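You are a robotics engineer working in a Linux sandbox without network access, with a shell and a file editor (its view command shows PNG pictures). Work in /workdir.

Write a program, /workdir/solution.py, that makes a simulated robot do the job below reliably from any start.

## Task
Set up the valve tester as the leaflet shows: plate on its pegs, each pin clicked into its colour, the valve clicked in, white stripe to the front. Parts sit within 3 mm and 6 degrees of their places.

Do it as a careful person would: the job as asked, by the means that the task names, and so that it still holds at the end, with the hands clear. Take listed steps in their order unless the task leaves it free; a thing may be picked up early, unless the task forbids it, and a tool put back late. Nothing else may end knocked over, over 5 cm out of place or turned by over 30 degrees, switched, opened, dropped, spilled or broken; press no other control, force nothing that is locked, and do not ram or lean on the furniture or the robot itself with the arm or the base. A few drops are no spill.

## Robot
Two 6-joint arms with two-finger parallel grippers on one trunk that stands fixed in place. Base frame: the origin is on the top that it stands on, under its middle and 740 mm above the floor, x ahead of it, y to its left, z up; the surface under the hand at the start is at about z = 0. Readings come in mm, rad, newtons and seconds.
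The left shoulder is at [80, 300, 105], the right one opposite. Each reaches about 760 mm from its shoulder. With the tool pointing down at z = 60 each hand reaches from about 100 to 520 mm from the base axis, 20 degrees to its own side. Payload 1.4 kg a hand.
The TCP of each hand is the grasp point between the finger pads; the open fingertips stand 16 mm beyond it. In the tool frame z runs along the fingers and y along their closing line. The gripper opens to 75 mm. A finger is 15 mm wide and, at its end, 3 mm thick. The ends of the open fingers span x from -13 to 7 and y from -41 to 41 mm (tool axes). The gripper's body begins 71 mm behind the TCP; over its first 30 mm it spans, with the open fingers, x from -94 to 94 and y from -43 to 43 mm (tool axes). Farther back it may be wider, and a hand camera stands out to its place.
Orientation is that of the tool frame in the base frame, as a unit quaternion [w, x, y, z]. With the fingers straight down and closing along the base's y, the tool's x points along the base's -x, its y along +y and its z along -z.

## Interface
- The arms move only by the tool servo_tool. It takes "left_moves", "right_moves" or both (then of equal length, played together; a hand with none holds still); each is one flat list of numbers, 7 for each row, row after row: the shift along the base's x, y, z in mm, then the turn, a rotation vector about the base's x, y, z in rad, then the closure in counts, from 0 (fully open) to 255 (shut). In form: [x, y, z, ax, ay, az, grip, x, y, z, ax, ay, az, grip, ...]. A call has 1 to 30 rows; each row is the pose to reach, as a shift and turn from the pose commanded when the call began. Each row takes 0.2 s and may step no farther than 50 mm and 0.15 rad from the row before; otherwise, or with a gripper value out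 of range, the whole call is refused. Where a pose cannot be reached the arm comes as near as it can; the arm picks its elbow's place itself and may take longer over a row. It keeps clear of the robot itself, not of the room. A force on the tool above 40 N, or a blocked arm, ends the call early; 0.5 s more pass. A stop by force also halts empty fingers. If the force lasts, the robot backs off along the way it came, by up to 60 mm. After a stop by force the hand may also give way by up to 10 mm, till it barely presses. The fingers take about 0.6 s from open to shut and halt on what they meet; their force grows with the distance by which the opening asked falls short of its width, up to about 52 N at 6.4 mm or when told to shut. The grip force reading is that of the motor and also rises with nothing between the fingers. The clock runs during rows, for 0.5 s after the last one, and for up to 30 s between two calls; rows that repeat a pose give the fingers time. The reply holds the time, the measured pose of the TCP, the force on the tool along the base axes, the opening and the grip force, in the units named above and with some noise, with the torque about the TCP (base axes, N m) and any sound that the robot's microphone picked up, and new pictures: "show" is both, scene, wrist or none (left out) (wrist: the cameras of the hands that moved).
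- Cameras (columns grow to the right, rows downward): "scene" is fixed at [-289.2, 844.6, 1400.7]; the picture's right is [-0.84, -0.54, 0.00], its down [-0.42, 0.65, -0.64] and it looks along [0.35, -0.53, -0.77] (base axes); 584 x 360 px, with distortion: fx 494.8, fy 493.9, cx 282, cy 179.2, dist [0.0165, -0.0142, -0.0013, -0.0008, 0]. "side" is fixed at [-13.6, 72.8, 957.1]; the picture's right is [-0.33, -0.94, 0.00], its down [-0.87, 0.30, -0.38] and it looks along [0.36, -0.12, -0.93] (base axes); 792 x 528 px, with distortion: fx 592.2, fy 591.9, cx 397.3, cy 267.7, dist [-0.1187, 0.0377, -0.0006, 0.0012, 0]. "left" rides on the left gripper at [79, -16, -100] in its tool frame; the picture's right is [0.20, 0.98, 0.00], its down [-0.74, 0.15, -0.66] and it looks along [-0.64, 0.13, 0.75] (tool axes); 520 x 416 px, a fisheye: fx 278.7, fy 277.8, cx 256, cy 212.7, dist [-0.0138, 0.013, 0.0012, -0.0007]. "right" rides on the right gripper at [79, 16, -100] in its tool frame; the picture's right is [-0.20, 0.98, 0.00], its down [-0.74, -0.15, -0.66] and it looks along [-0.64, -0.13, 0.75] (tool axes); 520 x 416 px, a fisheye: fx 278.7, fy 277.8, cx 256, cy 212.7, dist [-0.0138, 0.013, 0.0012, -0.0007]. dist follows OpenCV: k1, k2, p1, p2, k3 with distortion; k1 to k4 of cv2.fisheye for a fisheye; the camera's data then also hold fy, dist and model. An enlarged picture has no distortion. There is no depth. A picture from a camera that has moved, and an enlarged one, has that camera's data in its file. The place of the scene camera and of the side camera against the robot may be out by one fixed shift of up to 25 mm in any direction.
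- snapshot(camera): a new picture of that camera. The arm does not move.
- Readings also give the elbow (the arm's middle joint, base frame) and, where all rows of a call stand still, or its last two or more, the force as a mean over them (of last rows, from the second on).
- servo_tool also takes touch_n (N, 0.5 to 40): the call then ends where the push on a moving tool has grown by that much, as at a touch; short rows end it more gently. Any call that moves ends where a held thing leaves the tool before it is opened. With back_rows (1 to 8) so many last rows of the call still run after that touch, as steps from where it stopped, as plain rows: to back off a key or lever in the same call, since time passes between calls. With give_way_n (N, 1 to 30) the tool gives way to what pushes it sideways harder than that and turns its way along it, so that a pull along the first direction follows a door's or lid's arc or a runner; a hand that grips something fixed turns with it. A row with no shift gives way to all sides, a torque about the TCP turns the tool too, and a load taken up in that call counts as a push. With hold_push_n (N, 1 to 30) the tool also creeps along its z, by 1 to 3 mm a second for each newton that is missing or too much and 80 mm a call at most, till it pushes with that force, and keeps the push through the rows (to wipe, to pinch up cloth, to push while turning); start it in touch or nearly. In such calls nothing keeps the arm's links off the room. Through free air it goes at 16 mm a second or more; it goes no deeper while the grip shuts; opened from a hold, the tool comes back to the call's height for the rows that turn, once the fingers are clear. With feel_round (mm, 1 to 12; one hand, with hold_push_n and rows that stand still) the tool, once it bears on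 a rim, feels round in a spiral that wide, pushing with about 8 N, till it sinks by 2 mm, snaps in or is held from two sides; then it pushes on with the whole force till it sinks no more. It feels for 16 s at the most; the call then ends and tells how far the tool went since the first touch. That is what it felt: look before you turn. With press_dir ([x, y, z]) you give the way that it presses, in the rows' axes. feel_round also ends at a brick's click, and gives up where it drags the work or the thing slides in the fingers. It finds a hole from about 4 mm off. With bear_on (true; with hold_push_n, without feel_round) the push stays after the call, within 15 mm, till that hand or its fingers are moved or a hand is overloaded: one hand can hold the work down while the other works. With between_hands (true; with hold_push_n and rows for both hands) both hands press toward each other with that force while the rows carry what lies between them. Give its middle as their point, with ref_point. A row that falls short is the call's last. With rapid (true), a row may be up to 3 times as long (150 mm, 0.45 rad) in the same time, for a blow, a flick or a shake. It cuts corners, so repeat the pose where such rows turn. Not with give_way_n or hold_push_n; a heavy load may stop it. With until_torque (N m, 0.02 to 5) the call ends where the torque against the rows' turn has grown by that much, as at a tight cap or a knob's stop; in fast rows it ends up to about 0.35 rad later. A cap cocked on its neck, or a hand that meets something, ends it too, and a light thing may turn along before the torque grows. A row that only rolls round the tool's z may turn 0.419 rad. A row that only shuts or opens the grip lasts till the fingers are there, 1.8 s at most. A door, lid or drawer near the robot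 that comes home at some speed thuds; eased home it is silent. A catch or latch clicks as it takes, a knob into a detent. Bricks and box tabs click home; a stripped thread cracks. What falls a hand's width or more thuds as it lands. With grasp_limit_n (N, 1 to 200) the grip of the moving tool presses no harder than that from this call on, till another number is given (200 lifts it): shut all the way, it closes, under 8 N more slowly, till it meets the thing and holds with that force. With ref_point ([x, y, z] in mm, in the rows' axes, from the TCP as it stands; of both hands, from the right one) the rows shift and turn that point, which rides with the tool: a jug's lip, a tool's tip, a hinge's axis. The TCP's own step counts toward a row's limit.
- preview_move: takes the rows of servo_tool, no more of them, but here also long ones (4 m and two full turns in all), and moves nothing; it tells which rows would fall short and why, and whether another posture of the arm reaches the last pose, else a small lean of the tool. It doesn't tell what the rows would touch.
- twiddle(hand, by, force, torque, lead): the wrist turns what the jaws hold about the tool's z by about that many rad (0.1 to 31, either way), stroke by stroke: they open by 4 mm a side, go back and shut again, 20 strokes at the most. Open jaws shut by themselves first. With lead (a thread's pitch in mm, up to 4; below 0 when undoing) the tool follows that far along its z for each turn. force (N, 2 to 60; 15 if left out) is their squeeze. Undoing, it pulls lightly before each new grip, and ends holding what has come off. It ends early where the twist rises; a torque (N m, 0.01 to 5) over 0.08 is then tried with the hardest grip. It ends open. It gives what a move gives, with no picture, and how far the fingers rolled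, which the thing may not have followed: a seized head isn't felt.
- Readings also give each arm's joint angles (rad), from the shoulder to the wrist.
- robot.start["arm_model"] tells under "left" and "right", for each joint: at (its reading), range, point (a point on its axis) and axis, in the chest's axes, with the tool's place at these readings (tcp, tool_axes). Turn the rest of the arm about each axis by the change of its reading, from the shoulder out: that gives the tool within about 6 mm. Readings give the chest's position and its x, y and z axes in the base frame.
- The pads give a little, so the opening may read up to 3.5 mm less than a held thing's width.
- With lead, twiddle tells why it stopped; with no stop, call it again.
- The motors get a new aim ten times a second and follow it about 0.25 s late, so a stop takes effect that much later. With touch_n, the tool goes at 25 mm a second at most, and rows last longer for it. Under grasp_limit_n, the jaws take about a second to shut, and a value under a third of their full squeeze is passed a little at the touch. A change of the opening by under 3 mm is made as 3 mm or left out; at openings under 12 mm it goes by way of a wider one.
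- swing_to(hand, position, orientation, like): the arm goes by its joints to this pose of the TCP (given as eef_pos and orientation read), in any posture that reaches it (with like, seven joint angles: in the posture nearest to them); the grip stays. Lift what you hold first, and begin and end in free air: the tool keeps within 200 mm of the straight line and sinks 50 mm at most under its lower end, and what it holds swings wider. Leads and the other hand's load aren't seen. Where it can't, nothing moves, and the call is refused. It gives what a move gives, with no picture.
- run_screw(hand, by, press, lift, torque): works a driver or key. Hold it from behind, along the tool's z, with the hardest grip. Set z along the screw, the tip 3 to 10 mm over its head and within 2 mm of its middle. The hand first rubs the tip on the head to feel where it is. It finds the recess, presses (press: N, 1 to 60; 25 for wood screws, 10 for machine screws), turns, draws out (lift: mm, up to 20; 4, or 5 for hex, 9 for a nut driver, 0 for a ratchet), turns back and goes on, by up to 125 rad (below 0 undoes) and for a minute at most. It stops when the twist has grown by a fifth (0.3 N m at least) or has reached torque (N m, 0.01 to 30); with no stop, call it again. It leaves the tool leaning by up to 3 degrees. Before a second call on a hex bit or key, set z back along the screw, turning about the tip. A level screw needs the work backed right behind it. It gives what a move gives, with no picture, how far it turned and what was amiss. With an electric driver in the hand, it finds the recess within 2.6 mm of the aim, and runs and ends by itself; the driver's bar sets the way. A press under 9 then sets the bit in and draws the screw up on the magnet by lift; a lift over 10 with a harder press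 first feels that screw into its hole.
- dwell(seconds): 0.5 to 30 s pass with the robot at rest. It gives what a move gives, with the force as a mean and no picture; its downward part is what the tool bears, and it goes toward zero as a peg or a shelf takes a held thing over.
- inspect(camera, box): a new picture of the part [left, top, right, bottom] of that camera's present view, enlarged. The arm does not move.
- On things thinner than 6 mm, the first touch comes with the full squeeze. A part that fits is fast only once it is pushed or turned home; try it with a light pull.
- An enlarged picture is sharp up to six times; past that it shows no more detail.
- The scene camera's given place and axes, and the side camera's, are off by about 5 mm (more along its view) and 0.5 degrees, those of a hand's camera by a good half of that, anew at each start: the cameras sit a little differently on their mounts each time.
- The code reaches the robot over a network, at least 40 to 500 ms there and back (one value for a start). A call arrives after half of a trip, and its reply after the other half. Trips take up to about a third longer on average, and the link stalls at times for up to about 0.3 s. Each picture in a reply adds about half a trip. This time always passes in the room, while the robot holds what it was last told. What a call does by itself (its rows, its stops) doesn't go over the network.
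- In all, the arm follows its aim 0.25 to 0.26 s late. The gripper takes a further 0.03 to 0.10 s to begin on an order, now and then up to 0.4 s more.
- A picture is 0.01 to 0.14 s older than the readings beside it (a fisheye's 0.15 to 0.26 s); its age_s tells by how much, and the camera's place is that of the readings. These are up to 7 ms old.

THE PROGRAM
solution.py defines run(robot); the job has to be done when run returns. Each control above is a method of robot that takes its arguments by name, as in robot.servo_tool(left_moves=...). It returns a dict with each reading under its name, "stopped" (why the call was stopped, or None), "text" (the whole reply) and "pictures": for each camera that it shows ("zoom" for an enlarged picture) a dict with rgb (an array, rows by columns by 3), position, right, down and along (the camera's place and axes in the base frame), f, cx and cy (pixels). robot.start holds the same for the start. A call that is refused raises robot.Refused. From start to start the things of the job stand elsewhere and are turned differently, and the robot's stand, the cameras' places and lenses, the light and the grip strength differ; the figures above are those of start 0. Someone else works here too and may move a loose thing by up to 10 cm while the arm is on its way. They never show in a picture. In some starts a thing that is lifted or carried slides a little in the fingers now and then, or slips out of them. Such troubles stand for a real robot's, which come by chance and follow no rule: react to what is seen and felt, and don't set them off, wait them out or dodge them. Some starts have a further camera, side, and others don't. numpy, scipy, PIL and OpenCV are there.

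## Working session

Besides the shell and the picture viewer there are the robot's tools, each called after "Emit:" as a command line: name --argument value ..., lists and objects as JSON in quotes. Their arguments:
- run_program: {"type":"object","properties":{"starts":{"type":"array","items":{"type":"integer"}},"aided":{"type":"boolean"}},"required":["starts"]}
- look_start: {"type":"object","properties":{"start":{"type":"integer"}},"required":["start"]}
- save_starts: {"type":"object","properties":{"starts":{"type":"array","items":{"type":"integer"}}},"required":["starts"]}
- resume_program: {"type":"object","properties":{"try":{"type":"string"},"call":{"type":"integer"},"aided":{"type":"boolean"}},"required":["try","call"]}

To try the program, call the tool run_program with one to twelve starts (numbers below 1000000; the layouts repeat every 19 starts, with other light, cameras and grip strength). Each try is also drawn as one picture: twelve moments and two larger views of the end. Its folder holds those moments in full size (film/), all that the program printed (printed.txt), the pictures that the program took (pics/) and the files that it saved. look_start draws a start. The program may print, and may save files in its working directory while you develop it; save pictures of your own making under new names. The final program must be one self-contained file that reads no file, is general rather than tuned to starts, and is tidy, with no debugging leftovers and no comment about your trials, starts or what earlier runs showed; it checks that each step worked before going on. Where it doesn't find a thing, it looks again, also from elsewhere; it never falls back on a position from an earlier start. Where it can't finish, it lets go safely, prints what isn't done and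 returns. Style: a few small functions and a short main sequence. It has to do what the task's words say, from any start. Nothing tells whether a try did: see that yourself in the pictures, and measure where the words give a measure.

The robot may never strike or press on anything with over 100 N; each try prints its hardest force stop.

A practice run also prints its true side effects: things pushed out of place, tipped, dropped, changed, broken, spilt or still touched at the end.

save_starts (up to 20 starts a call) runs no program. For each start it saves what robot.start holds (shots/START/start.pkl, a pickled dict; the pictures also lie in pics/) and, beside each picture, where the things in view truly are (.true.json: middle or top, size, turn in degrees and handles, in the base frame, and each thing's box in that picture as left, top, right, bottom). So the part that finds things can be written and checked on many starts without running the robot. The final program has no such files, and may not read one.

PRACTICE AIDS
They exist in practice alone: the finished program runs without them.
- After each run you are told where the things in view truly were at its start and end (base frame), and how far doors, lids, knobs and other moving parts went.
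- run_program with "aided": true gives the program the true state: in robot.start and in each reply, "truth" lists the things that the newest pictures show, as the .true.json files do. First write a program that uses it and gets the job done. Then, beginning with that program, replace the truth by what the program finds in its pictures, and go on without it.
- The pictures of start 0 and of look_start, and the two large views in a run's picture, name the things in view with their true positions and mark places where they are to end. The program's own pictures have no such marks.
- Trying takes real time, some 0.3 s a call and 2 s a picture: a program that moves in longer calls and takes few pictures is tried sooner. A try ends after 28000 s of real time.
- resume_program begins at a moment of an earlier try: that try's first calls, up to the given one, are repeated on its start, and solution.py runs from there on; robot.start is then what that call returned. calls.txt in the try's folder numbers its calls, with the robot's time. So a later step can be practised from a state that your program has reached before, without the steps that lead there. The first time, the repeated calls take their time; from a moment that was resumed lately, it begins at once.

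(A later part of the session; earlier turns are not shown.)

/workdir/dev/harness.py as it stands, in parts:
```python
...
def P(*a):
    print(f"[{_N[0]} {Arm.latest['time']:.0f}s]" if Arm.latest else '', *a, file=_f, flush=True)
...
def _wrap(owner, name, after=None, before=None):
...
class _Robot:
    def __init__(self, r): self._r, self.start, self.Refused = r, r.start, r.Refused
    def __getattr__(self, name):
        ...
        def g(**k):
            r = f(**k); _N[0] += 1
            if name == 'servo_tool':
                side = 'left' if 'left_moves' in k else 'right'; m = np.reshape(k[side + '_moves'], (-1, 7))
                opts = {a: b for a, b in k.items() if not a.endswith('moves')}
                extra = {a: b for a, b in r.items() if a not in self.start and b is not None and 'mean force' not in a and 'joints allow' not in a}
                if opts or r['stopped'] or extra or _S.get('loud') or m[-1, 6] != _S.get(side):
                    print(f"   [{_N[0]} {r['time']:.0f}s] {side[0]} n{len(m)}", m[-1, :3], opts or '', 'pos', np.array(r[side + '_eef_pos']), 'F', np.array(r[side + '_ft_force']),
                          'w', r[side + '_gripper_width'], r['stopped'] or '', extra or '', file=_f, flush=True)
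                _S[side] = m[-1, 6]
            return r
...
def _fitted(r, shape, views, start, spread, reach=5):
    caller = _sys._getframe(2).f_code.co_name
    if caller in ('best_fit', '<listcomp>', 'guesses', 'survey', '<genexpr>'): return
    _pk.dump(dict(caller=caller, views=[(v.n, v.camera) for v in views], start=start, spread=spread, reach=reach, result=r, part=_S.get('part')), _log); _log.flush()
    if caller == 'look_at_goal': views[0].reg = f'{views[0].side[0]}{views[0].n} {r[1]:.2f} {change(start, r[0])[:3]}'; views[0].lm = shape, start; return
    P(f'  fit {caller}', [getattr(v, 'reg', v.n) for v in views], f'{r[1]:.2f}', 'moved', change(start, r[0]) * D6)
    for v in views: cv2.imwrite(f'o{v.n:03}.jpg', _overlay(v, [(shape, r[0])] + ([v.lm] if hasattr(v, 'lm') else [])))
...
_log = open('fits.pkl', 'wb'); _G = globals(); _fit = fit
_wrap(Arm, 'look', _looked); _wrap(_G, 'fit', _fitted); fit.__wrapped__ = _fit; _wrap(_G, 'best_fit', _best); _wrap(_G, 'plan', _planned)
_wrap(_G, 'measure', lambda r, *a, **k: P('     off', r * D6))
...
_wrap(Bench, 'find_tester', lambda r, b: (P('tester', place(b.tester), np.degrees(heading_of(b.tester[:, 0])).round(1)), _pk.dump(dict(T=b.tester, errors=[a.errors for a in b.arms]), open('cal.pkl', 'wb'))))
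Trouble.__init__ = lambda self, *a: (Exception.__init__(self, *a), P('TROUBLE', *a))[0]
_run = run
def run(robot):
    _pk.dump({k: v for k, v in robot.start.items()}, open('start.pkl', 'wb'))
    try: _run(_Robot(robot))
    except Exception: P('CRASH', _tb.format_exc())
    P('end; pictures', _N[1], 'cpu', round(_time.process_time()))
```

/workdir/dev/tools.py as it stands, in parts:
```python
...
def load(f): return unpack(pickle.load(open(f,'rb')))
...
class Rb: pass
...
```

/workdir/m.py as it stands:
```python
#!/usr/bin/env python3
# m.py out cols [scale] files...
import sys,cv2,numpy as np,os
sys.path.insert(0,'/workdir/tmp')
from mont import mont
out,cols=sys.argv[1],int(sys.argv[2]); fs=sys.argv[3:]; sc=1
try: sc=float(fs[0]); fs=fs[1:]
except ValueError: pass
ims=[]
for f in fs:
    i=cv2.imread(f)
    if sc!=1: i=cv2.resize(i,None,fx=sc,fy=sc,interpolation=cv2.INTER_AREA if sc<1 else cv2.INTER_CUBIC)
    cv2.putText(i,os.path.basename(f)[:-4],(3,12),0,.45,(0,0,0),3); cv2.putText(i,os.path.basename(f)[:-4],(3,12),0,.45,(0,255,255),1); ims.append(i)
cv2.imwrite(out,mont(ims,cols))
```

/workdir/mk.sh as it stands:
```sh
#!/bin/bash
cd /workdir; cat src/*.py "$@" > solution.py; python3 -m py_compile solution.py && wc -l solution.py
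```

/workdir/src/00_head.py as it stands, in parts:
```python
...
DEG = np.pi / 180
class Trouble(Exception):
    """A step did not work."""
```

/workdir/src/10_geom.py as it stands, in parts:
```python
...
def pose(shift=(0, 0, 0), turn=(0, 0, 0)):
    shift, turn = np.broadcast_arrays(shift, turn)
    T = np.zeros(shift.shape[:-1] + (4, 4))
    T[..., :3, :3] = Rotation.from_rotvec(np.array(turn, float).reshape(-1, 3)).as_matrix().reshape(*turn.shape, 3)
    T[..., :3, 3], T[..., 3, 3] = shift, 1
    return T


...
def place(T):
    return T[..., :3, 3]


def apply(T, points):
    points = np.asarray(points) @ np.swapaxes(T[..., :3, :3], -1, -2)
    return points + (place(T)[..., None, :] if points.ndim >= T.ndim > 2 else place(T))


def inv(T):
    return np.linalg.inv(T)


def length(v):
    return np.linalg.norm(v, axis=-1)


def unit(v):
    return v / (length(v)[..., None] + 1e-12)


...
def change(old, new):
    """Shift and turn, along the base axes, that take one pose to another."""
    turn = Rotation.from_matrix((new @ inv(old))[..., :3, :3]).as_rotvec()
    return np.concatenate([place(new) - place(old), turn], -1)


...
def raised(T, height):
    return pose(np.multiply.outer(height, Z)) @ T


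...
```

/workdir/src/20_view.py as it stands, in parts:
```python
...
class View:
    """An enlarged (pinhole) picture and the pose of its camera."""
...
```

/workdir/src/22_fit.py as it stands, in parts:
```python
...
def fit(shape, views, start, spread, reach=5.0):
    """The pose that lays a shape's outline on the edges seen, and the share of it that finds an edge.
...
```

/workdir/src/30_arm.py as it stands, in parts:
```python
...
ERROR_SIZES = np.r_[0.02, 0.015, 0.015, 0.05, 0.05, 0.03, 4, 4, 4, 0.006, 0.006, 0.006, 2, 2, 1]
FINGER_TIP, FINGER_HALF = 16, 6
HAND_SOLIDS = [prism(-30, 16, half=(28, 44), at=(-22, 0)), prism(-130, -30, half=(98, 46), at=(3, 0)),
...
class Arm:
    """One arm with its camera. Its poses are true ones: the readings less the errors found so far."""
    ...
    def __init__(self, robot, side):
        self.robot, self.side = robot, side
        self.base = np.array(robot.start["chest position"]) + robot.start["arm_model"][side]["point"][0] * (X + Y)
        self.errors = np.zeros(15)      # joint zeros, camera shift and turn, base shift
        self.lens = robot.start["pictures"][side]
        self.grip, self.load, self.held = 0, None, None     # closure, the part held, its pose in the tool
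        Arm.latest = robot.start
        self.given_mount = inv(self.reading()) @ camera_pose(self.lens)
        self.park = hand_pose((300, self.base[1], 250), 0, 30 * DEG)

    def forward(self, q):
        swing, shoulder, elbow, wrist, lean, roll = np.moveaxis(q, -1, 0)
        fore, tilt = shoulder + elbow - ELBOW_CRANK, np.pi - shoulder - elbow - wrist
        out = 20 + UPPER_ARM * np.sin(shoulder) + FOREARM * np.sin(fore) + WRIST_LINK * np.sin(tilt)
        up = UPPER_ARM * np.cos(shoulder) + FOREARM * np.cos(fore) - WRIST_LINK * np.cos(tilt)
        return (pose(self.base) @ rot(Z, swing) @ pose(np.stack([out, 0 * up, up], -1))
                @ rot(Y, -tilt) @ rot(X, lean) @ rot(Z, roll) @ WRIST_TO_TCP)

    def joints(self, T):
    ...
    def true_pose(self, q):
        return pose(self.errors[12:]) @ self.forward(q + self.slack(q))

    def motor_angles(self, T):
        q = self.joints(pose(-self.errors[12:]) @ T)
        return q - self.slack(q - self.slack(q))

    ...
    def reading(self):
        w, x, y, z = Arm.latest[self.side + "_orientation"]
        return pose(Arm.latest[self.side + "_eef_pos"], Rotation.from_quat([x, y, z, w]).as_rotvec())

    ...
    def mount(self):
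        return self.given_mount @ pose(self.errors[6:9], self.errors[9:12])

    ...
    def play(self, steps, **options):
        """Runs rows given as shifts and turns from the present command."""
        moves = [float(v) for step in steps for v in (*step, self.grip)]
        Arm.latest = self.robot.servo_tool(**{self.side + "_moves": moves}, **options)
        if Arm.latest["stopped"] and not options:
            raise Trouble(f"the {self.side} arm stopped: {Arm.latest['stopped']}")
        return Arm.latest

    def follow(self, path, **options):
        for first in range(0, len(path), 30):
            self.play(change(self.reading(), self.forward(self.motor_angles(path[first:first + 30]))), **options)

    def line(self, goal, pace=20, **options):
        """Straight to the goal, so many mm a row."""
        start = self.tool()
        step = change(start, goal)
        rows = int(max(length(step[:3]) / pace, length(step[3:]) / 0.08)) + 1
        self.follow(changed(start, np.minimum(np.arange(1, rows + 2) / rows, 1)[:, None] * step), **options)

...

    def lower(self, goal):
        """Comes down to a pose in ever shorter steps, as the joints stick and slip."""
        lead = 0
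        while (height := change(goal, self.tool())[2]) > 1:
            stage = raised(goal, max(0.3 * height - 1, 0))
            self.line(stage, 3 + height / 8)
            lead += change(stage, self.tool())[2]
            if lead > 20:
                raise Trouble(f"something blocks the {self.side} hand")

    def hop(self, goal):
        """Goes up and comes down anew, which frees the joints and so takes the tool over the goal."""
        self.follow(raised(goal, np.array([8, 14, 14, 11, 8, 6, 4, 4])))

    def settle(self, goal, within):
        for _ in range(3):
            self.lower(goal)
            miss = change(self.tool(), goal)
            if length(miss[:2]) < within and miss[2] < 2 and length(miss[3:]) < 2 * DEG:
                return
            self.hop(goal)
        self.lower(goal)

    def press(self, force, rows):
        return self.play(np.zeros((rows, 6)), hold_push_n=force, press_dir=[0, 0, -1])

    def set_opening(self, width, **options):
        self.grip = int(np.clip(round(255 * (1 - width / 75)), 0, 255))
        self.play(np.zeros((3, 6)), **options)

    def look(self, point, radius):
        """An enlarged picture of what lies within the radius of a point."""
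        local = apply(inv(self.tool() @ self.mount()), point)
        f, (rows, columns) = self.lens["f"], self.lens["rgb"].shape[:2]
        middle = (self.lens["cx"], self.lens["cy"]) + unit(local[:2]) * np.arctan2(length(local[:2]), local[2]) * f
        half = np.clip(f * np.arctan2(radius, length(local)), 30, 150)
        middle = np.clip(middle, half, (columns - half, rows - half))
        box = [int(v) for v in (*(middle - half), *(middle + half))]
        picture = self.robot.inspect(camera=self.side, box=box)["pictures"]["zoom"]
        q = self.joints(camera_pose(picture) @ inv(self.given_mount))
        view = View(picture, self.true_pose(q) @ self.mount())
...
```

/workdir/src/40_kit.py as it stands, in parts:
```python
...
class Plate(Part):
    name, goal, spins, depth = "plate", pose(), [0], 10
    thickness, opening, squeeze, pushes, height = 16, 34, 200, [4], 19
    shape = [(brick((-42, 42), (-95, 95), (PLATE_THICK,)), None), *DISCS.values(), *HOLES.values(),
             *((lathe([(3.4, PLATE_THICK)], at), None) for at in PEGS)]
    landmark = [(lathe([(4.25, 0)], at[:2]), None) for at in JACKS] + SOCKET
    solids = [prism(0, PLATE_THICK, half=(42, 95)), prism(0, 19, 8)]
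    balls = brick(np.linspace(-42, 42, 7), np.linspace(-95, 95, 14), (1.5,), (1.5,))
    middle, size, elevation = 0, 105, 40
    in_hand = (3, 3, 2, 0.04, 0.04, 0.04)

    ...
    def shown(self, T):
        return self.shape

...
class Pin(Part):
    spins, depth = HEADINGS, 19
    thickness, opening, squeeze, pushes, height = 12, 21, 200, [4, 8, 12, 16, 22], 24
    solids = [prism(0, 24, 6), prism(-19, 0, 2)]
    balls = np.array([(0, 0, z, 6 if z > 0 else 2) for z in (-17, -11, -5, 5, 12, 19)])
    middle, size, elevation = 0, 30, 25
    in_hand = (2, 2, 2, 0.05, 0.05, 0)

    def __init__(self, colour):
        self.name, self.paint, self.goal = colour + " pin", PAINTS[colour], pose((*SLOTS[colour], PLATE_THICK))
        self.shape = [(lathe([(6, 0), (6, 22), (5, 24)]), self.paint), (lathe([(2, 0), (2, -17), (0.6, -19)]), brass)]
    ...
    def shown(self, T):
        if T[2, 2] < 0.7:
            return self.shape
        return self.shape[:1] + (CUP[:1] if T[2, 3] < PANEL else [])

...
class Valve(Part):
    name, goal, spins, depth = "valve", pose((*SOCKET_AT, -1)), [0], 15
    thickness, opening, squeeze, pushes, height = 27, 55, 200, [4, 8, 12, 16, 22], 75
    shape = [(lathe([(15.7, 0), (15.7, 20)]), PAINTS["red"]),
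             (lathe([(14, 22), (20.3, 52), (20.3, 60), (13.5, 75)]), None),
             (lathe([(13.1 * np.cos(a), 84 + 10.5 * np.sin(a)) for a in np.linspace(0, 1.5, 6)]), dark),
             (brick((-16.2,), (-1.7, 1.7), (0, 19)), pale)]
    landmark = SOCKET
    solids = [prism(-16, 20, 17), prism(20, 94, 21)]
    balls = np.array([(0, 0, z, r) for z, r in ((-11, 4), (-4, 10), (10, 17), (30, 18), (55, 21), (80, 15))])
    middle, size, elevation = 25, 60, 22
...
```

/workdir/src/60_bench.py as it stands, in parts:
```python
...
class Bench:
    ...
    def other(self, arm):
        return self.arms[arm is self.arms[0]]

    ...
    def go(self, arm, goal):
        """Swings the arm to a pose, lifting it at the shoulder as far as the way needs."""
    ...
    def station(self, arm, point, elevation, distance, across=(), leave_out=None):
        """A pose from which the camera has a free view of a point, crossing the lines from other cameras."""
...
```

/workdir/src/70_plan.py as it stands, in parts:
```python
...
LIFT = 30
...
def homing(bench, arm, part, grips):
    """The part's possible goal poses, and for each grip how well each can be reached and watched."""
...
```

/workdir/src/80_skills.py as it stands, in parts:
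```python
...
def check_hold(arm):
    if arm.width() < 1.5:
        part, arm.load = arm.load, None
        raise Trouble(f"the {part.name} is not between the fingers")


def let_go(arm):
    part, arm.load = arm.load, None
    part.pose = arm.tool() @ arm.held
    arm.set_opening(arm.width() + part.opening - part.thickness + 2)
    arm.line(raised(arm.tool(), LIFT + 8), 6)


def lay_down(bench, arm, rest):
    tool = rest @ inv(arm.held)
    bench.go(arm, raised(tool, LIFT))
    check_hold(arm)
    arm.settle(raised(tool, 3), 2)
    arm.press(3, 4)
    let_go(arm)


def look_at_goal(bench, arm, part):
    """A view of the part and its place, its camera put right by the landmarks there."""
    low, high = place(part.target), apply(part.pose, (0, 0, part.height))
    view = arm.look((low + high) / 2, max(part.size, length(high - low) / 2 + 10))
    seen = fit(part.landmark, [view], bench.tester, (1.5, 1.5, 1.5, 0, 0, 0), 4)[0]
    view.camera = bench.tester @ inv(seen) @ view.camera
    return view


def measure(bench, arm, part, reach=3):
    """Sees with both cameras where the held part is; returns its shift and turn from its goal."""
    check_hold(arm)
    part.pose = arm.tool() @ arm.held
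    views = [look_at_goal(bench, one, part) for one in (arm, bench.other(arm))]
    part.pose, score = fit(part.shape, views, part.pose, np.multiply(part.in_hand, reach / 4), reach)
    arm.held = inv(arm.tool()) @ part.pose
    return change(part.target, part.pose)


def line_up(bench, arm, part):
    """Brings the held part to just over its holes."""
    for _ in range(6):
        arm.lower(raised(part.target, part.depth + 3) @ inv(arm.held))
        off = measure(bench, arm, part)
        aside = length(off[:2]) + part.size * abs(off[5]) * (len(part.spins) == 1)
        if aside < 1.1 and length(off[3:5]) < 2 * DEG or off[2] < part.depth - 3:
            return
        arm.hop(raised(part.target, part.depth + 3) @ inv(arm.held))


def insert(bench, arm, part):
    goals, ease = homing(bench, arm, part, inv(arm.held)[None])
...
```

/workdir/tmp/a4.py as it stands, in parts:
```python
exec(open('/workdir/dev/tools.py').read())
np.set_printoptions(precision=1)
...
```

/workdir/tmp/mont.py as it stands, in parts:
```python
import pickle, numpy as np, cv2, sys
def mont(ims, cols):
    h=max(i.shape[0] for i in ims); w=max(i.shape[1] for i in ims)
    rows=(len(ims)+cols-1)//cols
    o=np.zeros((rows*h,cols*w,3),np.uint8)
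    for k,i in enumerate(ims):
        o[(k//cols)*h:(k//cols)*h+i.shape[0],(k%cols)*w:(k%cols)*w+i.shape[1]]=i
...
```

```bash
cd /workdir; python3 - <<'EOF'
p='src/30_arm.py'; s=open(p).read()
a=s.index('    def lower('); b=s.index('    def set_opening')
s=s[:a]+'''    def lower(self, goal):
        """Comes down to a pose in ever shorter steps, as the joints stick and slip; tells whether it got there."""
        lead = 0
        while (height := change(goal, self.tool())[2]) > 1.2:
            if lead > 18:
                self.play([(0, 0, lead - 3, 0, 0, 0)] * 2)
                return False
            stage = raised(goal, min(0.3 * height - 1, height - 2.5))
            self.line(stage, 3 + height / 8)
            lead += change(stage, self.tool())[2]
        return True

    def hop(self, goal):
        """Goes up and comes down anew, which frees the joints and so takes the tool over the goal."""
        self.follow(raised(goal, np.array([8, 14, 14, 11, 8, 6, 4, 4])))

    def settle(self, goal, within=1.5):
        for tries_left in (2, 1, 0):
            if not self.lower(goal):
                raise Trouble(f"something blocks the {self.side} hand")
            miss = change(self.tool(), goal)
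            if tries_left and (length(miss[:2]) > within or miss[2] > 2 or length(miss[3:]) > 2 * DEG):
                self.hop(goal)
            else:
                return

    def push(self, forces):
        """Pushes the load straight down, harder and harder, till it snaps in; then takes the push off.

        Each joint is set off by what it will give under the force, so that nothing pushes sideways.
        """
        q = self.joints(self.reading())
        levers = change(self.forward(q) @ self.held, self.forward(q + np.eye(6) / 1000) @ self.held)[:, 2]

        def build_up(old, new, rows):
            poses = self.forward(q - np.outer(np.linspace(old, new, rows + 1), levers / STIFFNESS))
            self.play(change(poses[0], poses[np.r_[1:rows + 1, rows]]))
        force = 0
        for harder in forces:
            if not self.snapped:
                build_up(force, harder, 2 + (harder - force) // 3)
                force = harder
        build_up(force, 0, 2 + force // 6)

'''+s[b:]
s=s.replace("FINGER_TIP, FINGER_HALF = 16, 6","STIFFNESS = np.array([80, 80, 80, 10, 10, 10])      # N m / rad\nFINGER_TIP, FINGER_HALF = 16, 6")
s=s.replace("""        self.lens = robot""","""        self.shift = np.zeros(3)        # what is left of them at the place where the hand is at work
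        self.snapped = False
        self.lens = robot""")
s=s.replace("return pose(self.errors[12:]) @ self.forward","return pose(self.errors[12:] + self.shift) @ self.forward")
s=s.replace("self.joints(pose(-self.errors[12:]) @ T)","self.joints(pose(-self.errors[12:] - self.shift) @ T)")
s=s.replace("""        if Arm.latest["stopped"] and not options:
            raise Trouble(f"the {self.side} arm stopped: {Arm.latest['stopped']}")
        return Arm.latest
""","""        self.snapped |= "snap" in str(Arm.latest.get("heard"))
        if Arm.latest["stopped"]:
            raise Trouble(f"the {self.side} arm stopped: {Arm.latest['stopped']}")
""")
s=s.replace("""    def follow(self, path, **options):
        for first in range(0, len(path), 30):
            self.play(change(self.reading(), self.forward(self.motor_angles(path[first:first + 30]))), **options)

    def line(self, goal, pace=20, **options):""","""    def follow(self, path):
        for first in range(0, len(path), 30):
            self.play(change(self.reading(), self.forward(self.motor_angles(path[first:first + 30]))))

    def line(self, goal, pace=20):""").replace("[:, None] * step), **options)","[:, None] * step))")
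open(p,'w').write(s)

p='src/80_skills.py'; s=open(p).read()
a=s.index('def lay_down(')
s=s[:a]+'''def lay_down(bench, arm, rest):
    tool = rest @ inv(arm.held)
    bench.go(arm, raised(tool, LIFT))
    check_hold(arm)
    arm.lower(raised(tool, -2))
    let_go(arm)


def look_at_goal(bench, arm, part):
    """A view of the part and its place; the landmarks there put the arm's pose right, across the view."""
    low, high = place(part.target), apply(part.pose, (0, 0, part.height))
    view = arm.look((low + high) / 2, max(part.size, length(high - low) / 2 + 10))
    shift = place(bench.tester) - place(fit(part.landmark, [view], bench.tester, (2.5, 2.5, 2.5, 0, 0, 0), 8)[0])
    sight = unit(low - place(view.camera))
    shift -= sight * (shift @ sight)
    arm.shift, view.camera = arm.shift + shift, pose(shift) @ view.camera
    return view


def measure(bench, arm, part):
    """Sees with both cameras where the held part is; returns its shift and turn from its goal."""
    check_hold(arm)
    part.pose = arm.tool() @ arm.held
    views = [look_at_goal(bench, one, part) for one in (arm, bench.other(arm))]
    part.pose, score = fit(part.shape, views, arm.tool() @ arm.held, part.in_hand, 6)
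    arm.held = inv(arm.tool()) @ part.pose
    return change(part.target, part.pose)


def line_up(bench, arm, part):
    """Brings the held part to just over its holes."""
    hover = raised(part.target, part.depth + 3)
    for _ in range(6):
        arm.lower(hover @ inv(arm.held))
        off = measure(bench, arm, part)
        aside = length(off[:2]) + part.size * abs(off[5]) * (len(part.spins) == 1)
        if aside < 1.2 and length(off[3:5]) < 2 * DEG or off[2] < part.depth - 4:
            return
        arm.hop(pose(0.3 * off[:3] * (1, 1, 0)) @ hover @ inv(arm.held))


def insert(bench, arm, part):
    goals, ease = homing(bench, arm, part, inv(arm.held)[None])
    part.target = goals[ease.argmax()]
    bench.go(arm, raised(part.target, part.depth + 24) @ inv(arm.held))
    watcher, point = bench.other(arm), place(part.target)
    bench.go(watcher, bench.station(watcher, point, part.elevation, 210 + part.size, [place(arm.tool() @ arm.mount())], part))
    arm.lower(raised(part.target, part.depth + 12) @ inv(arm.held))
    measure(bench, arm, part)
    arm.snapped = False
    for _ in range(5):
        line_up(bench, arm, part)
        if arm.lower(raised(part.target, part.depth - 7) @ inv(arm.held)):
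            break
        arm.line(raised(part.target, part.depth + 15) @ inv(arm.held), 4)
    else:
        raise Trouble(f"the {part.name} does not find its way in")
    arm.lower(raised(part.target, part.seat) @ inv(arm.held))
    arm.push(part.pushes)
    let_go(arm)
    views = [look_at_goal(bench, one, part) for one in bench.arms]
    part.pose = max((fit(part.shown(part.target), views, raised(part.target, height), part.in_hand) for height in (0, 5)),
                    key=lambda one: one[1])[0]
    for one in bench.arms:
        one.shift = np.zeros(3)
    return change(part.target, part.pose)


'''
open(p,'w').write(s)
p='src/40_kit.py'; s=open(p).read()
s=s.replace("pushes, height = 16, 34, 200, [4], 19","pushes, height, seat = 16, 34, 200, [3], 19, 0")
s=s.replace("pushes, height = 12, 21, 200, [4, 8, 12, 16, 22], 24","pushes, height, seat = 12, 21, 200, [6, 9, 12, 15, 18, 22, 26, 30], 24, 7")
s=s.replace("pushes, height = 27, 55, 200, [4, 8, 12, 16, 22], 75","pushes, height, seat = 27, 55, 200, [6, 9, 12, 15, 18, 22, 26, 30], 75, 7")
open(p,'w').write(s)
p='dev/harness.py'; s=open(p).read()
s=s.replace("if opts or r['stopped'] or extra or _S.get('loud') or m[-1, 6] != _S.get(side):","if opts or r['stopped'] or extra or _S.get('loud') or m[-1, 6] != _S.get(side):")
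s=s.replace("if caller in ('best_fit', '<listcomp>', 'guesses', 'survey', '<genexpr>'): return","if caller in ('best_fit', '<listcomp>', 'guesses', 'survey'): return")
s=s.replace("_wrap(Arm, 'look', _looked);","_wrap(Arm, 'push', lambda *a: _S.update(loud=0), lambda *a: _S.update(loud=1)); _wrap(Arm, 'lower', lambda r, a, g: r or P('     blocked at', change(g, a.tool())[:3]))\n_wrap(Arm, 'look', _looked);")
s=s.replace("views[0].lm = shape, start;","views[0].lm = shape, start; views[0].lmfit = r[0];")
s=s.replace("except Exception: P('CRASH', _tb.format_exc())","except Trouble: pass\n    except Exception: P('CRASH', _tb.format_exc())")
open(p,'w').write(s)
EOF
./mk.sh dev/harness.py
```

```text
1114 solution.py
```

Emit:
run_program --starts '[5,8]'

```text
start 5: the program ran to its end; ended at 542 s after 298 calls; force stops 0; side effects: none; picture: runs/014_start5/film.png
truly, at the start (base frame, mm): punched test plate middle [305.0, 271.0, 21.0], turned -162.0 degrees; red pin middle [242.0, -205.0, 34.0], turned -90.0 degrees; blue pin middle [292.0, -230.0, 34.0], turned -90.0 degrees; black pin middle [242.0, -255.0, 34.0], turned -90.0 degrees; green pin middle [242.0, -155.0, 34.0], turned -90.0 degrees; yellow pin middle [292.0, -180.0, 34.0], turned -90.0 degrees; red based valve middle [372.0, -200.0, 67.0], turned -65.0 degrees; card valve tester middle [312.0, 25.0, 58.0], turned -90.0 degrees; blue job board middle [307.0, 25.0, 16.0], turned -90.0 degrees; valve tester leaflet middle [564.0, 32.0, 133.0], turned -88.0 degrees
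truly, at the end (base frame, mm): punched test plate middle [274.0, 25.0, 105.0], turned -90.0 degrees; red pin middle [300.0, 90.0, 101.0], turned -45.0 degrees; blue pin middle [248.0, 64.0, 101.0], turned -53.0 degrees; black pin middle [242.0, -255.0, 34.0], turned -90.0 degrees; green pin middle [300.0, -14.0, 101.0], turned -135.0 degrees; yellow pin middle [248.0, -40.0, 101.0], turned -1.0 degrees; red based valve middle [372.0, -200.0, 67.0], turned -65.0 degrees; card valve tester middle [312.0, 25.0, 58.0], turned -90.0 degrees; blue job board middle [307.0, 25.0, 16.0], turned -90.0 degrees; valve tester leaflet middle [564.0, 32.0, 133.0], turned -88.0 degrees

start 8: the program ran to its end; ended at 712 s after 393 calls; force stops 0; side effects: none; picture: runs/014_start8/film.png
truly, at the start (base frame, mm): punched test plate middle [357.0, 237.0, 21.0], turned -86.0 degrees; red pin middle [292.0, -255.0, 34.0], turned -90.0 degrees; blue pin middle [342.0, -280.0, 34.0], turned -90.0 degrees; black pin middle [292.0, -305.0, 34.0], turned -90.0 degrees; green pin middle [292.0, -205.0, 34.0], turned -90.0 degrees; yellow pin middle [342.0, -230.0, 34.0], turned -90.0 degrees; red based valve middle [422.0, -250.0, 67.0], turned -65.0 degrees; card valve tester middle [362.0, -25.0, 58.0], turned -90.0 degrees; blue job board middle [357.0, -25.0, 16.0], turned -90.0 degrees; valve tester leaflet middle [610.0, -25.0, 133.0], turned -90.0 degrees
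truly, at the end (base frame, mm): punched test plate middle [324.0, -25.0, 105.0], turned -90.0 degrees; red pin middle [350.0, 40.0, 101.0], turned -16.0 degrees; blue pin middle [298.0, 14.0, 101.0], turned -1.0 degrees; black pin middle [298.0, -38.0, 101.0], turned 90.0 degrees; green pin middle [350.0, -64.0, 101.0], turned -75.0 degrees; yellow pin middle [298.0, -90.0, 101.0], turned -1.0 degrees; red based valve middle [412.0, -103.0, 135.0], turned -90.0 degrees; card valve tester middle [362.0, -25.0, 58.0], turned -90.0 degrees; blue job board middle [357.0, -25.0, 16.0], turned -90.0 degrees; valve tester leaflet middle [610.0, -25.0, 133.0], turned -90.0 degrees
```

```bash
cd /workdir; tail -8 runs/014_start5/out.txt | cut -c1-170; echo; for s in 5 8; do grep -E "heard|=====|inserted|blocked" runs/014_start$s/out.txt | cut -c1-150; done; sed -n '/===== valve/,$p' runs/014_start8/out.txt | cut -c1-170
```

```text
[293 528s]   seen black pin v88 0.53 [ 256.5 -258.9   31.5] z-axis [ -0.  -0. 100.] hd 0
[293 528s]   seen valve v88 0.61 [ 384.8 -205.5   26. ] z-axis [ -1.   1. 100.] hd 26
[293 528s] survey (30, -250) 2.0s cups [(252, -166), (306, -185)]
[298 541s]   seen black pin v90 0.53 [ 255.9 -259.    31.8] z-axis [ -0.   0. 100.] hd -0
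[298 541s] plan black pin 2.5s right tool z [ 30.  30. -91.] x [-64. -64. -42.] grip [-2.6 -2.6 20. ] rest None
[298 541s] -- pick
[298 541s] TROUBLE no free way for the right arm
[298 541s] end; pictures 91 cpu 70

[41 86s] ===== plate
[98 183s] inserted [ 0.4 -1.2  0.4 -0.1  0.4 -0.4]
[98 183s] ===== blue pin
[138 257s]      blocked at [0.1 0.3 3.3]
   [141 262s] r n4 [-3.1 -4.9 -8. ]  pos [249.7  49.  118.9] F [ 0.1 -0.7 13.5] w 10.8  {'heard': 'snap'}
[146 267s] inserted [-0.8  0.9 -1.1  0.3 -0.4  0. ]
[146 267s] ===== red pin
   [193 347s] r n4 [-3.7 -5.1 -8.8]  pos [302.   75.8 112.7] F [-1.1 -1.6 19.8] w 11.0  {'heard': 'snap'}
[198 353s] inserted [-0.3  0.3 -0.   0.4 -0.6  0. ]
[198 353s] ===== yellow pin
   [238 431s] r n4 [-2.5 -4.6 -5.6]  pos [249.5 -55.7 113.8] F [-0.4 -0.3 10.3] w 11.0  {'heard': 'snap'}
[243 436s] inserted [-0.1 -0.3 -0.3 -0.3  0.3 -0. ]
[243 436s] ===== green pin
   [283 511s] r n4 [-4.5 -4.3 -7.2]  pos [298.7 -27.  113.6] F [ 0.4  0.5 15. ] w 11.2  {'heard': 'snap'}
[288 516s] inserted [-0.5  0.2 -0.3 -0.3 -0.   0. ]
[288 516s] ===== black pin
[41 85s] ===== plate
[79 155s] inserted [-0.3  0.2  0.1  0.2  0.2 -0.1]
[79 155s] ===== blue pin
   [119 232s] r n4 [-3.7 -5.7 -8.4]  pos [300.5  17.7 117.9] F [ 1.4  0.5 13.9] w 11.0  {'heard': 'snap'}
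[124 237s] inserted [ 0.2  0.1 -0.7 -0.8 -0.   0. ]
[124 237s] ===== red pin
[163 312s]      blocked at [0.1 0.  5.8]
   [168 320s] r n4 [-5.5 -6.4 -9.2]  pos [348.   41.9 118.5] F [ 1.1  0.3 14.5] w 11.0  {'heard': 'snap'}
[173 326s] inserted [-0.2  0.1 -0.3  1.  -0.9 -0. ]
[173 326s] ===== yellow pin
   [221 412s] r n4 [-4.3 -4.7 -6.4]  pos [301.5 -91.7 120.1] F [ 0.3 -0.6 12. ] w 11.0  {'heard': 'snap'}
[226 418s] inserted [-0.3 -0.3 -0.6  0.5 -0.  -0. ]
[226 418s] ===== green pin
   [271 502s] r n4 [-4.  -4.4 -7.2]  pos [353.9 -64.5 117.1] F [ 0.7  0.3 14.9] w 11.0  {'heard': 'snap'}
[276 507s] inserted [-0.  -0.3 -0.8 -0.5  0.1 -0. ]
[276 507s] ===== black pin
   [321 596s] r n4 [-4.  -5.1 -7.2]  pos [301.1 -35.2 117.4] F [-1.9 -1.7 12.2] w 11.0  {'heard': 'snap'}
[326 602s] inserted [-0.3 -0.1 -0.4  0.3  1.  -0. ]
[326 602s] ===== valve
   [386 698s] r n4 [-11.   -5.1  -8.2]  pos [ 405.1 -104.   180.1] F [-0.6  0.7 19.1] w 24.7  {'heard': 'snap'}
[391 704s] inserted [-0.2 -0.1  2.2 -0.7 -0.2 -0.2]
[326 602s] ===== valve
[331 616s]   seen valve v96 0.63 [ 419.  -254.9   26.3] z-axis [  0.   1. 100.] hd 26
[331 616s] survey (30, -250) 0.9s cups [(401, -263), (291, -216), (290, -310), (339, -284), (475, -230), (482, -148), (291, -258), (345, -231)]
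[335 626s]   seen valve v98 0.58 [ 420.4 -252.2   25. ] z-axis [  0.   1. 100.] hd 24
[335 626s] plan valve 0.2s right tool z [ 39.  30. -87.] x [-68. -55. -49.] grip [-4.9 -1.3 91.9] rest None
[335 626s] -- pick
   [337 633s] r n3 [0. 0. 0.] {'grasp_limit_n': 200} pos [ 415.9 -253.1  162.3] F [-2.   0.6  0.2] w 54.7  
[340 636s]   fit pick [100] 0.62 moved [ 0.5 -0.7 -0.   0.3 -0.1  1.1]
[345 642s]   fit pick [101] 0.61 moved [-0.2  0.2  0.2  0.  -0.   0.2]
   [347 646s] r n3 [0. 0. 0.]  pos [ 420.2 -253.9  119.3] F [ 1.3 -0.2  1.8] w 24.7  
[348 648s] -- insert
[353 658s]   fit measure ['r102 0.71 [-2.2 -0.4 -1. ]', 'l103 0.34 [-0.9  0.9 -3.8]'] 0.51 moved [-1.9  0.8  1.9  0.7 -1.1  0.9]
[353 658s]      off [-1.5 -0.4 29.1 -0.1 -0.1  0.9]
[353 658s] -- line_up
[357 661s]   fit measure ['r104 0.48 [0.2 0.1 0.5]', 'l105 0.45 [-0.6 -1.3  2. ]'] 0.54 moved [ 1.4  0.1 -1.1 -0.3  0.5 -0.6]
[357 661s]      off [ 0.4  0.6 15.3 -0.2  0.6 -0.8]
[361 666s]   fit measure ['r106 0.52 [-0.1 -0.  -0. ]', 'l107 0.68 [-1.1 -1.5 -0.1]'] 0.57 moved [ 1.5  0.1 -1.9 -0.1  0.8 -1. ]
[361 666s]      off [ 1.3 -0.8 16.6 -0.2  0.8 -1.1]
[365 670s]   fit measure ['r108 0.52 [-0.1  0.1 -0.1]', 'l109 0.69 [-0.2 -0.5 -0.3]'] 0.54 moved [ 0.1 -0.3 -0.1 -0.   0.1  0.2]
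[365 670s]      off [-0.3 -1.3 18.  -0.2 -0.  -0. ]
[369 675s]   fit measure ['r110 0.57 [ 0.2 -0.2 -0.4]', 'l111 0.74 [ 0.6 -1.  -0.5]'] 0.53 moved [-0.3  0.1  0.1 -0.  -0.   0. ]
[369 675s]      off [-0.   1.  18.6  0.2 -0.1  0.3]
[373 679s]   fit measure ['r112 0.52 [-0.4 -0.6  1.1]', 'l113 0.74 [ 0.5 -0.8 -0.4]'] 0.54 moved [ 0.   0.1  0.2 -0.1  0.   0.1]
[373 679s]      off [-0.7  0.7 19.   0.1 -0.   0.2]
[377 684s]   fit measure ['r114 0.49 [-0.1 -0.3  0.1]', 'l115 0.64 [ 0.8 -0.5 -0.3]'] 0.56 moved [-0.3 -0.3  0.1 -0.2 -0.2 -0. ]
[377 684s]      off [-0.1  0.6 16.3 -0.3  0.1  0.2]
   [379 688s] r n5 [-12.9  -5.5 -22.2]  pos [ 409.  -104.   191.2] F [-2.4 -0.8 -1. ] w 24.7  
   [380 689s] r n4 [ -6.9  -3.  -10.3]  pos [ 408.6 -103.7  190.8] F [0.7 0.9 5.8] w 24.7  
   [381 691s] r n4 [-7.2 -3.2 -9.7]  pos [ 407.7 -103.8  190. ] F [0.4 1.2 7. ] w 24.7  
   [382 692s] r n4 [-7.5 -3.3 -9.1]  pos [ 406.8 -104.   189.5] F [ 1.   1.4 11.6] w 24.7  
   [383 694s] r n4 [-7.7 -3.5 -8.5]  pos [ 406.3 -104.   188.6] F [ 2.4  1.4 13.2] w 24.7  
   [384 695s] r n4 [-10.5  -4.8 -10.4]  pos [ 406.1 -104.1  188.1] F [-0.2 -0.1 15.5] w 24.7  
   [385 697s] r n4 [-10.8  -5.   -9.3]  pos [ 404.7 -103.9  185.6] F [ 0.  -1.8 17.4] w 24.7  
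   [386 698s] r n4 [-11.   -5.1  -8.2]  pos [ 405.1 -104.   180.1] F [-0.6  0.7 19.1] w 24.7  {'heard': 'snap'}
   [387 701s] r n8 [74.5 33.4 87.8]  pos [ 409.  -104.1  191.2] F [ 2.8  2.5 -2.1] w 24.7  
[387 701s] -- let_go
   [388 702s] r n3 [0. 0. 0.]  pos [ 409.  -104.   191.3] F [ 2.2  1.1 -0.6] w 54.7  
[391 704s]   fit <genexpr> ['l116 0.40 [ 0.1  0.9 -1.1]', 'r117 0.26 [-1.3 -0.7  0.1]'] 0.59 moved [-0.1  0.   1.5 -0.4  0.1 -0.1]
[391 704s]   fit <genexpr> ['l116 0.40 [ 0.1  0.9 -1.1]', 'r117 0.26 [-1.3 -0.7  0.1]'] 0.60 moved [-0.2 -0.1 -2.8 -0.7 -0.2 -0.2]
[391 704s] inserted [-0.2 -0.1  2.2 -0.7 -0.2 -0.2]
[393 712s] end; pictures 117 cpu 80
```

```bash
cd /workdir; ./m.py tmp/a.png 4 0.7 $(ls runs/014_start8/o*.jpg|tail -12)
```

```text
(no output)
```

View /workdir/tmp/a.png

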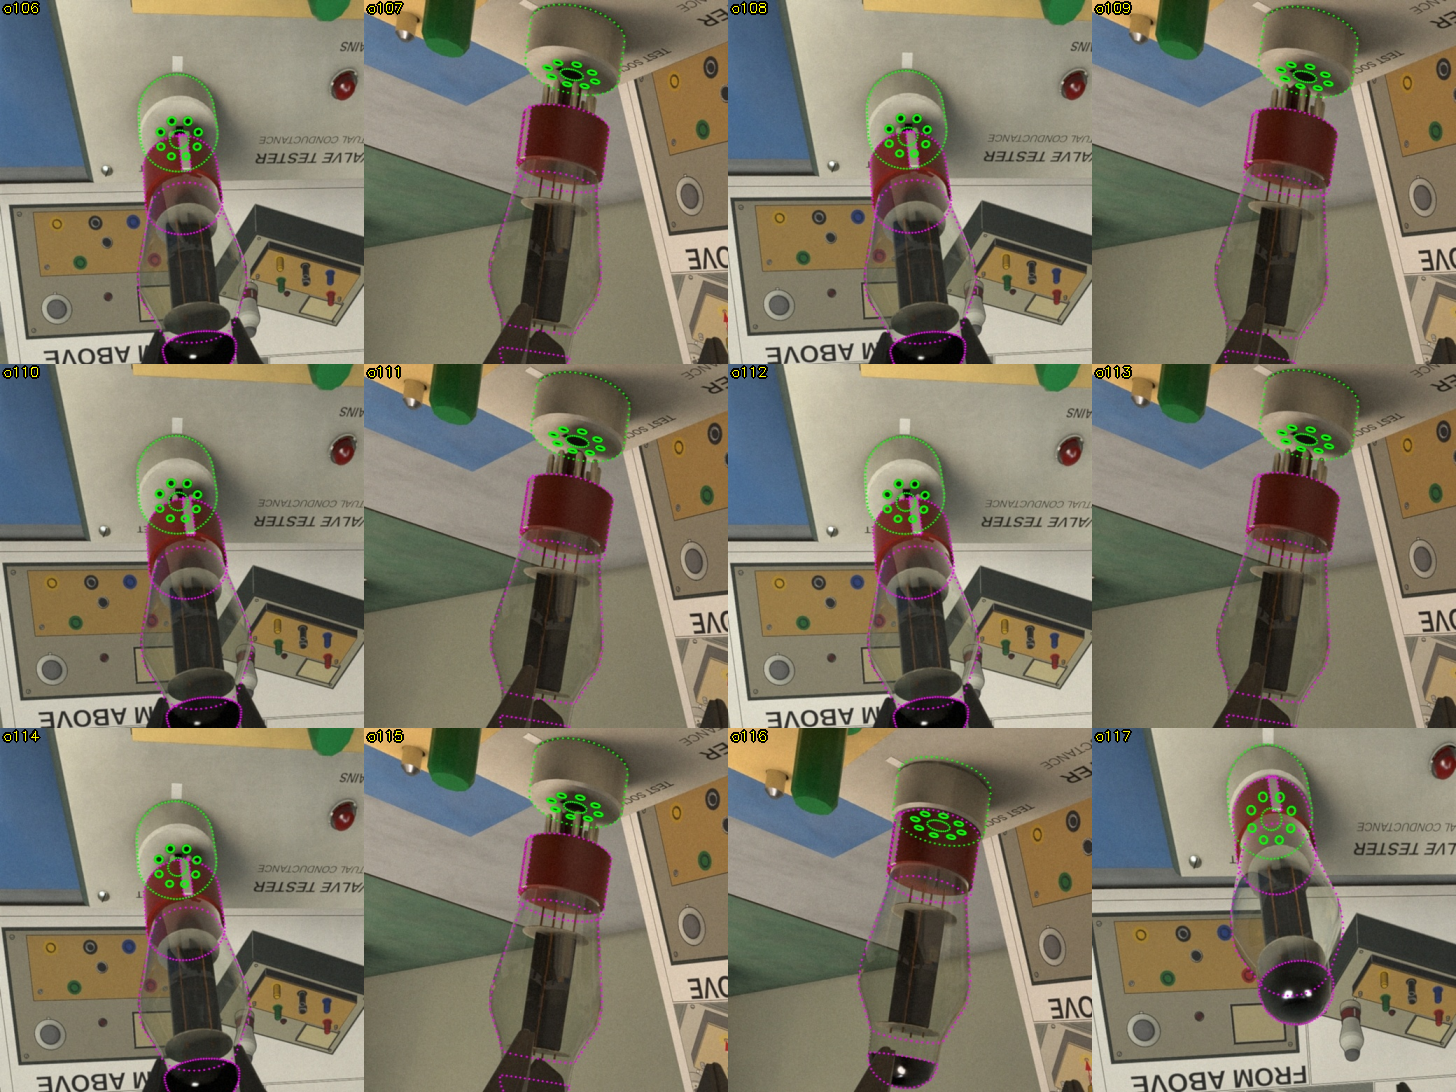

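```bash
cd /workdir; python3 - <<'EOF'
p='dev/harness.py'; s=open(p).read()
s=s.replace("Trouble.__init__ = lambda self, *a: (Exception.__init__(self, *a), P('TROUBLE', *a))[0]",
"""def _dump(name):
    b = _S.get('bench')
    if b: _pk.dump(dict(tester=b.tester, cups=b.cups, poses=[p.pose for p in b.parts], targets=[p.target for p in b.parts], done=[b.parts.index(p) for p in b.done], go=_S.get('go'),
                        arms=[dict(errors=a.errors, shift=a.shift, held=a.held, load=a.load and b.parts.index(a.load)) for a in b.arms],
                        latest={k: v for k, v in Arm.latest.items() if k != 'pictures'}), open(f'{name}{_N[0]}.pkl', 'wb'))
_wrap(Bench, 'go', None, lambda b, a, g: _S.update(go=(a.side, g), bench=b)); _wrap(_G, 'plan', None, lambda *a: _dump('plan'))
Trouble.__init__ = lambda self, *a: (Exception.__init__(self, *a), P('TROUBLE', *a), _dump('trouble'))[0]""")
s=s.replace("lambda *a: _S.update(loud=1)","lambda *a: _S.update(loud=0)")
open(p,'w').write(s)
open('dev/tools.py','a').write('''
def state(d,name):
    s=pickle.load(open(f'{d}/{name}.pkl','rb')); rb=Rb(); rb.start=pickle.load(open(d+'/start.pkl','rb')); b=Bench(rb)
    b.tester,b.cups,b.done=s['tester'],s['cups'],[b.parts[i] for i in s['done']]
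    for p,T,G in zip(b.parts,s['poses'],s['targets']): p.pose,p.target=T,G
    for a,e in zip(b.arms,s['arms']): a.errors,a.shift,a.held,a.load=e['errors'],e['shift'],e['held'],None if e['load'] is None else b.parts[e['load']]
    Arm.latest=s['latest']; return b,s
def view(d,n):
    v=View.__new__(View); v.__dict__.update(pickle.load(open(f'{d}/v{n:03}.pkl','rb'))); v.rgb=cv2.imdecode(v.rgb,1).astype(np.float32); return v
def fits(d):
    f=open(d+'/fits.pkl','rb'); out=[]
    while True:
        try: out.append(pickle.load(f))
        except EOFError: return out
''')
EOF
cat > tmp/a5.py <<'EOF'
exec(open('/workdir/dev/tools.py').read())
d='/workdir/runs/014_start5'
for n in (88,89,90,91):
    v=view(d,n); print(n,place(v.tool),v.tool[:3,2],v.joints)
cv2.imwrite('/workdir/tmp/a.png',mont([view(d,n).rgb[...,::-1].astype(np.uint8) for n in (88,89,90,91)],4))
EOF
python3 tmp/a5.py
```

```text
88 [ 292.77 -250.76  191.71] [ 0.42  0.1  -0.9 ] [ 0.2  -0.33  1.85  1.23  0.05  0.03]
89 [ 304.   -276.11  172.49] [ 0.16  0.26 -0.95] [ 0.06 -0.14  1.76  1.41  0.28  0.92]
90 [ 253.02 -284.07  138.5 ] [ 0.29  0.31 -0.9 ] [-0.06 -0.45  2.13  1.24  0.36  0.77]
91 [ 232.53 -269.54  136.74] [ 0.42 -0.11 -0.9 ] [ 0.25 -0.59  2.21  1.19 -0.19 -0.5 ]
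```

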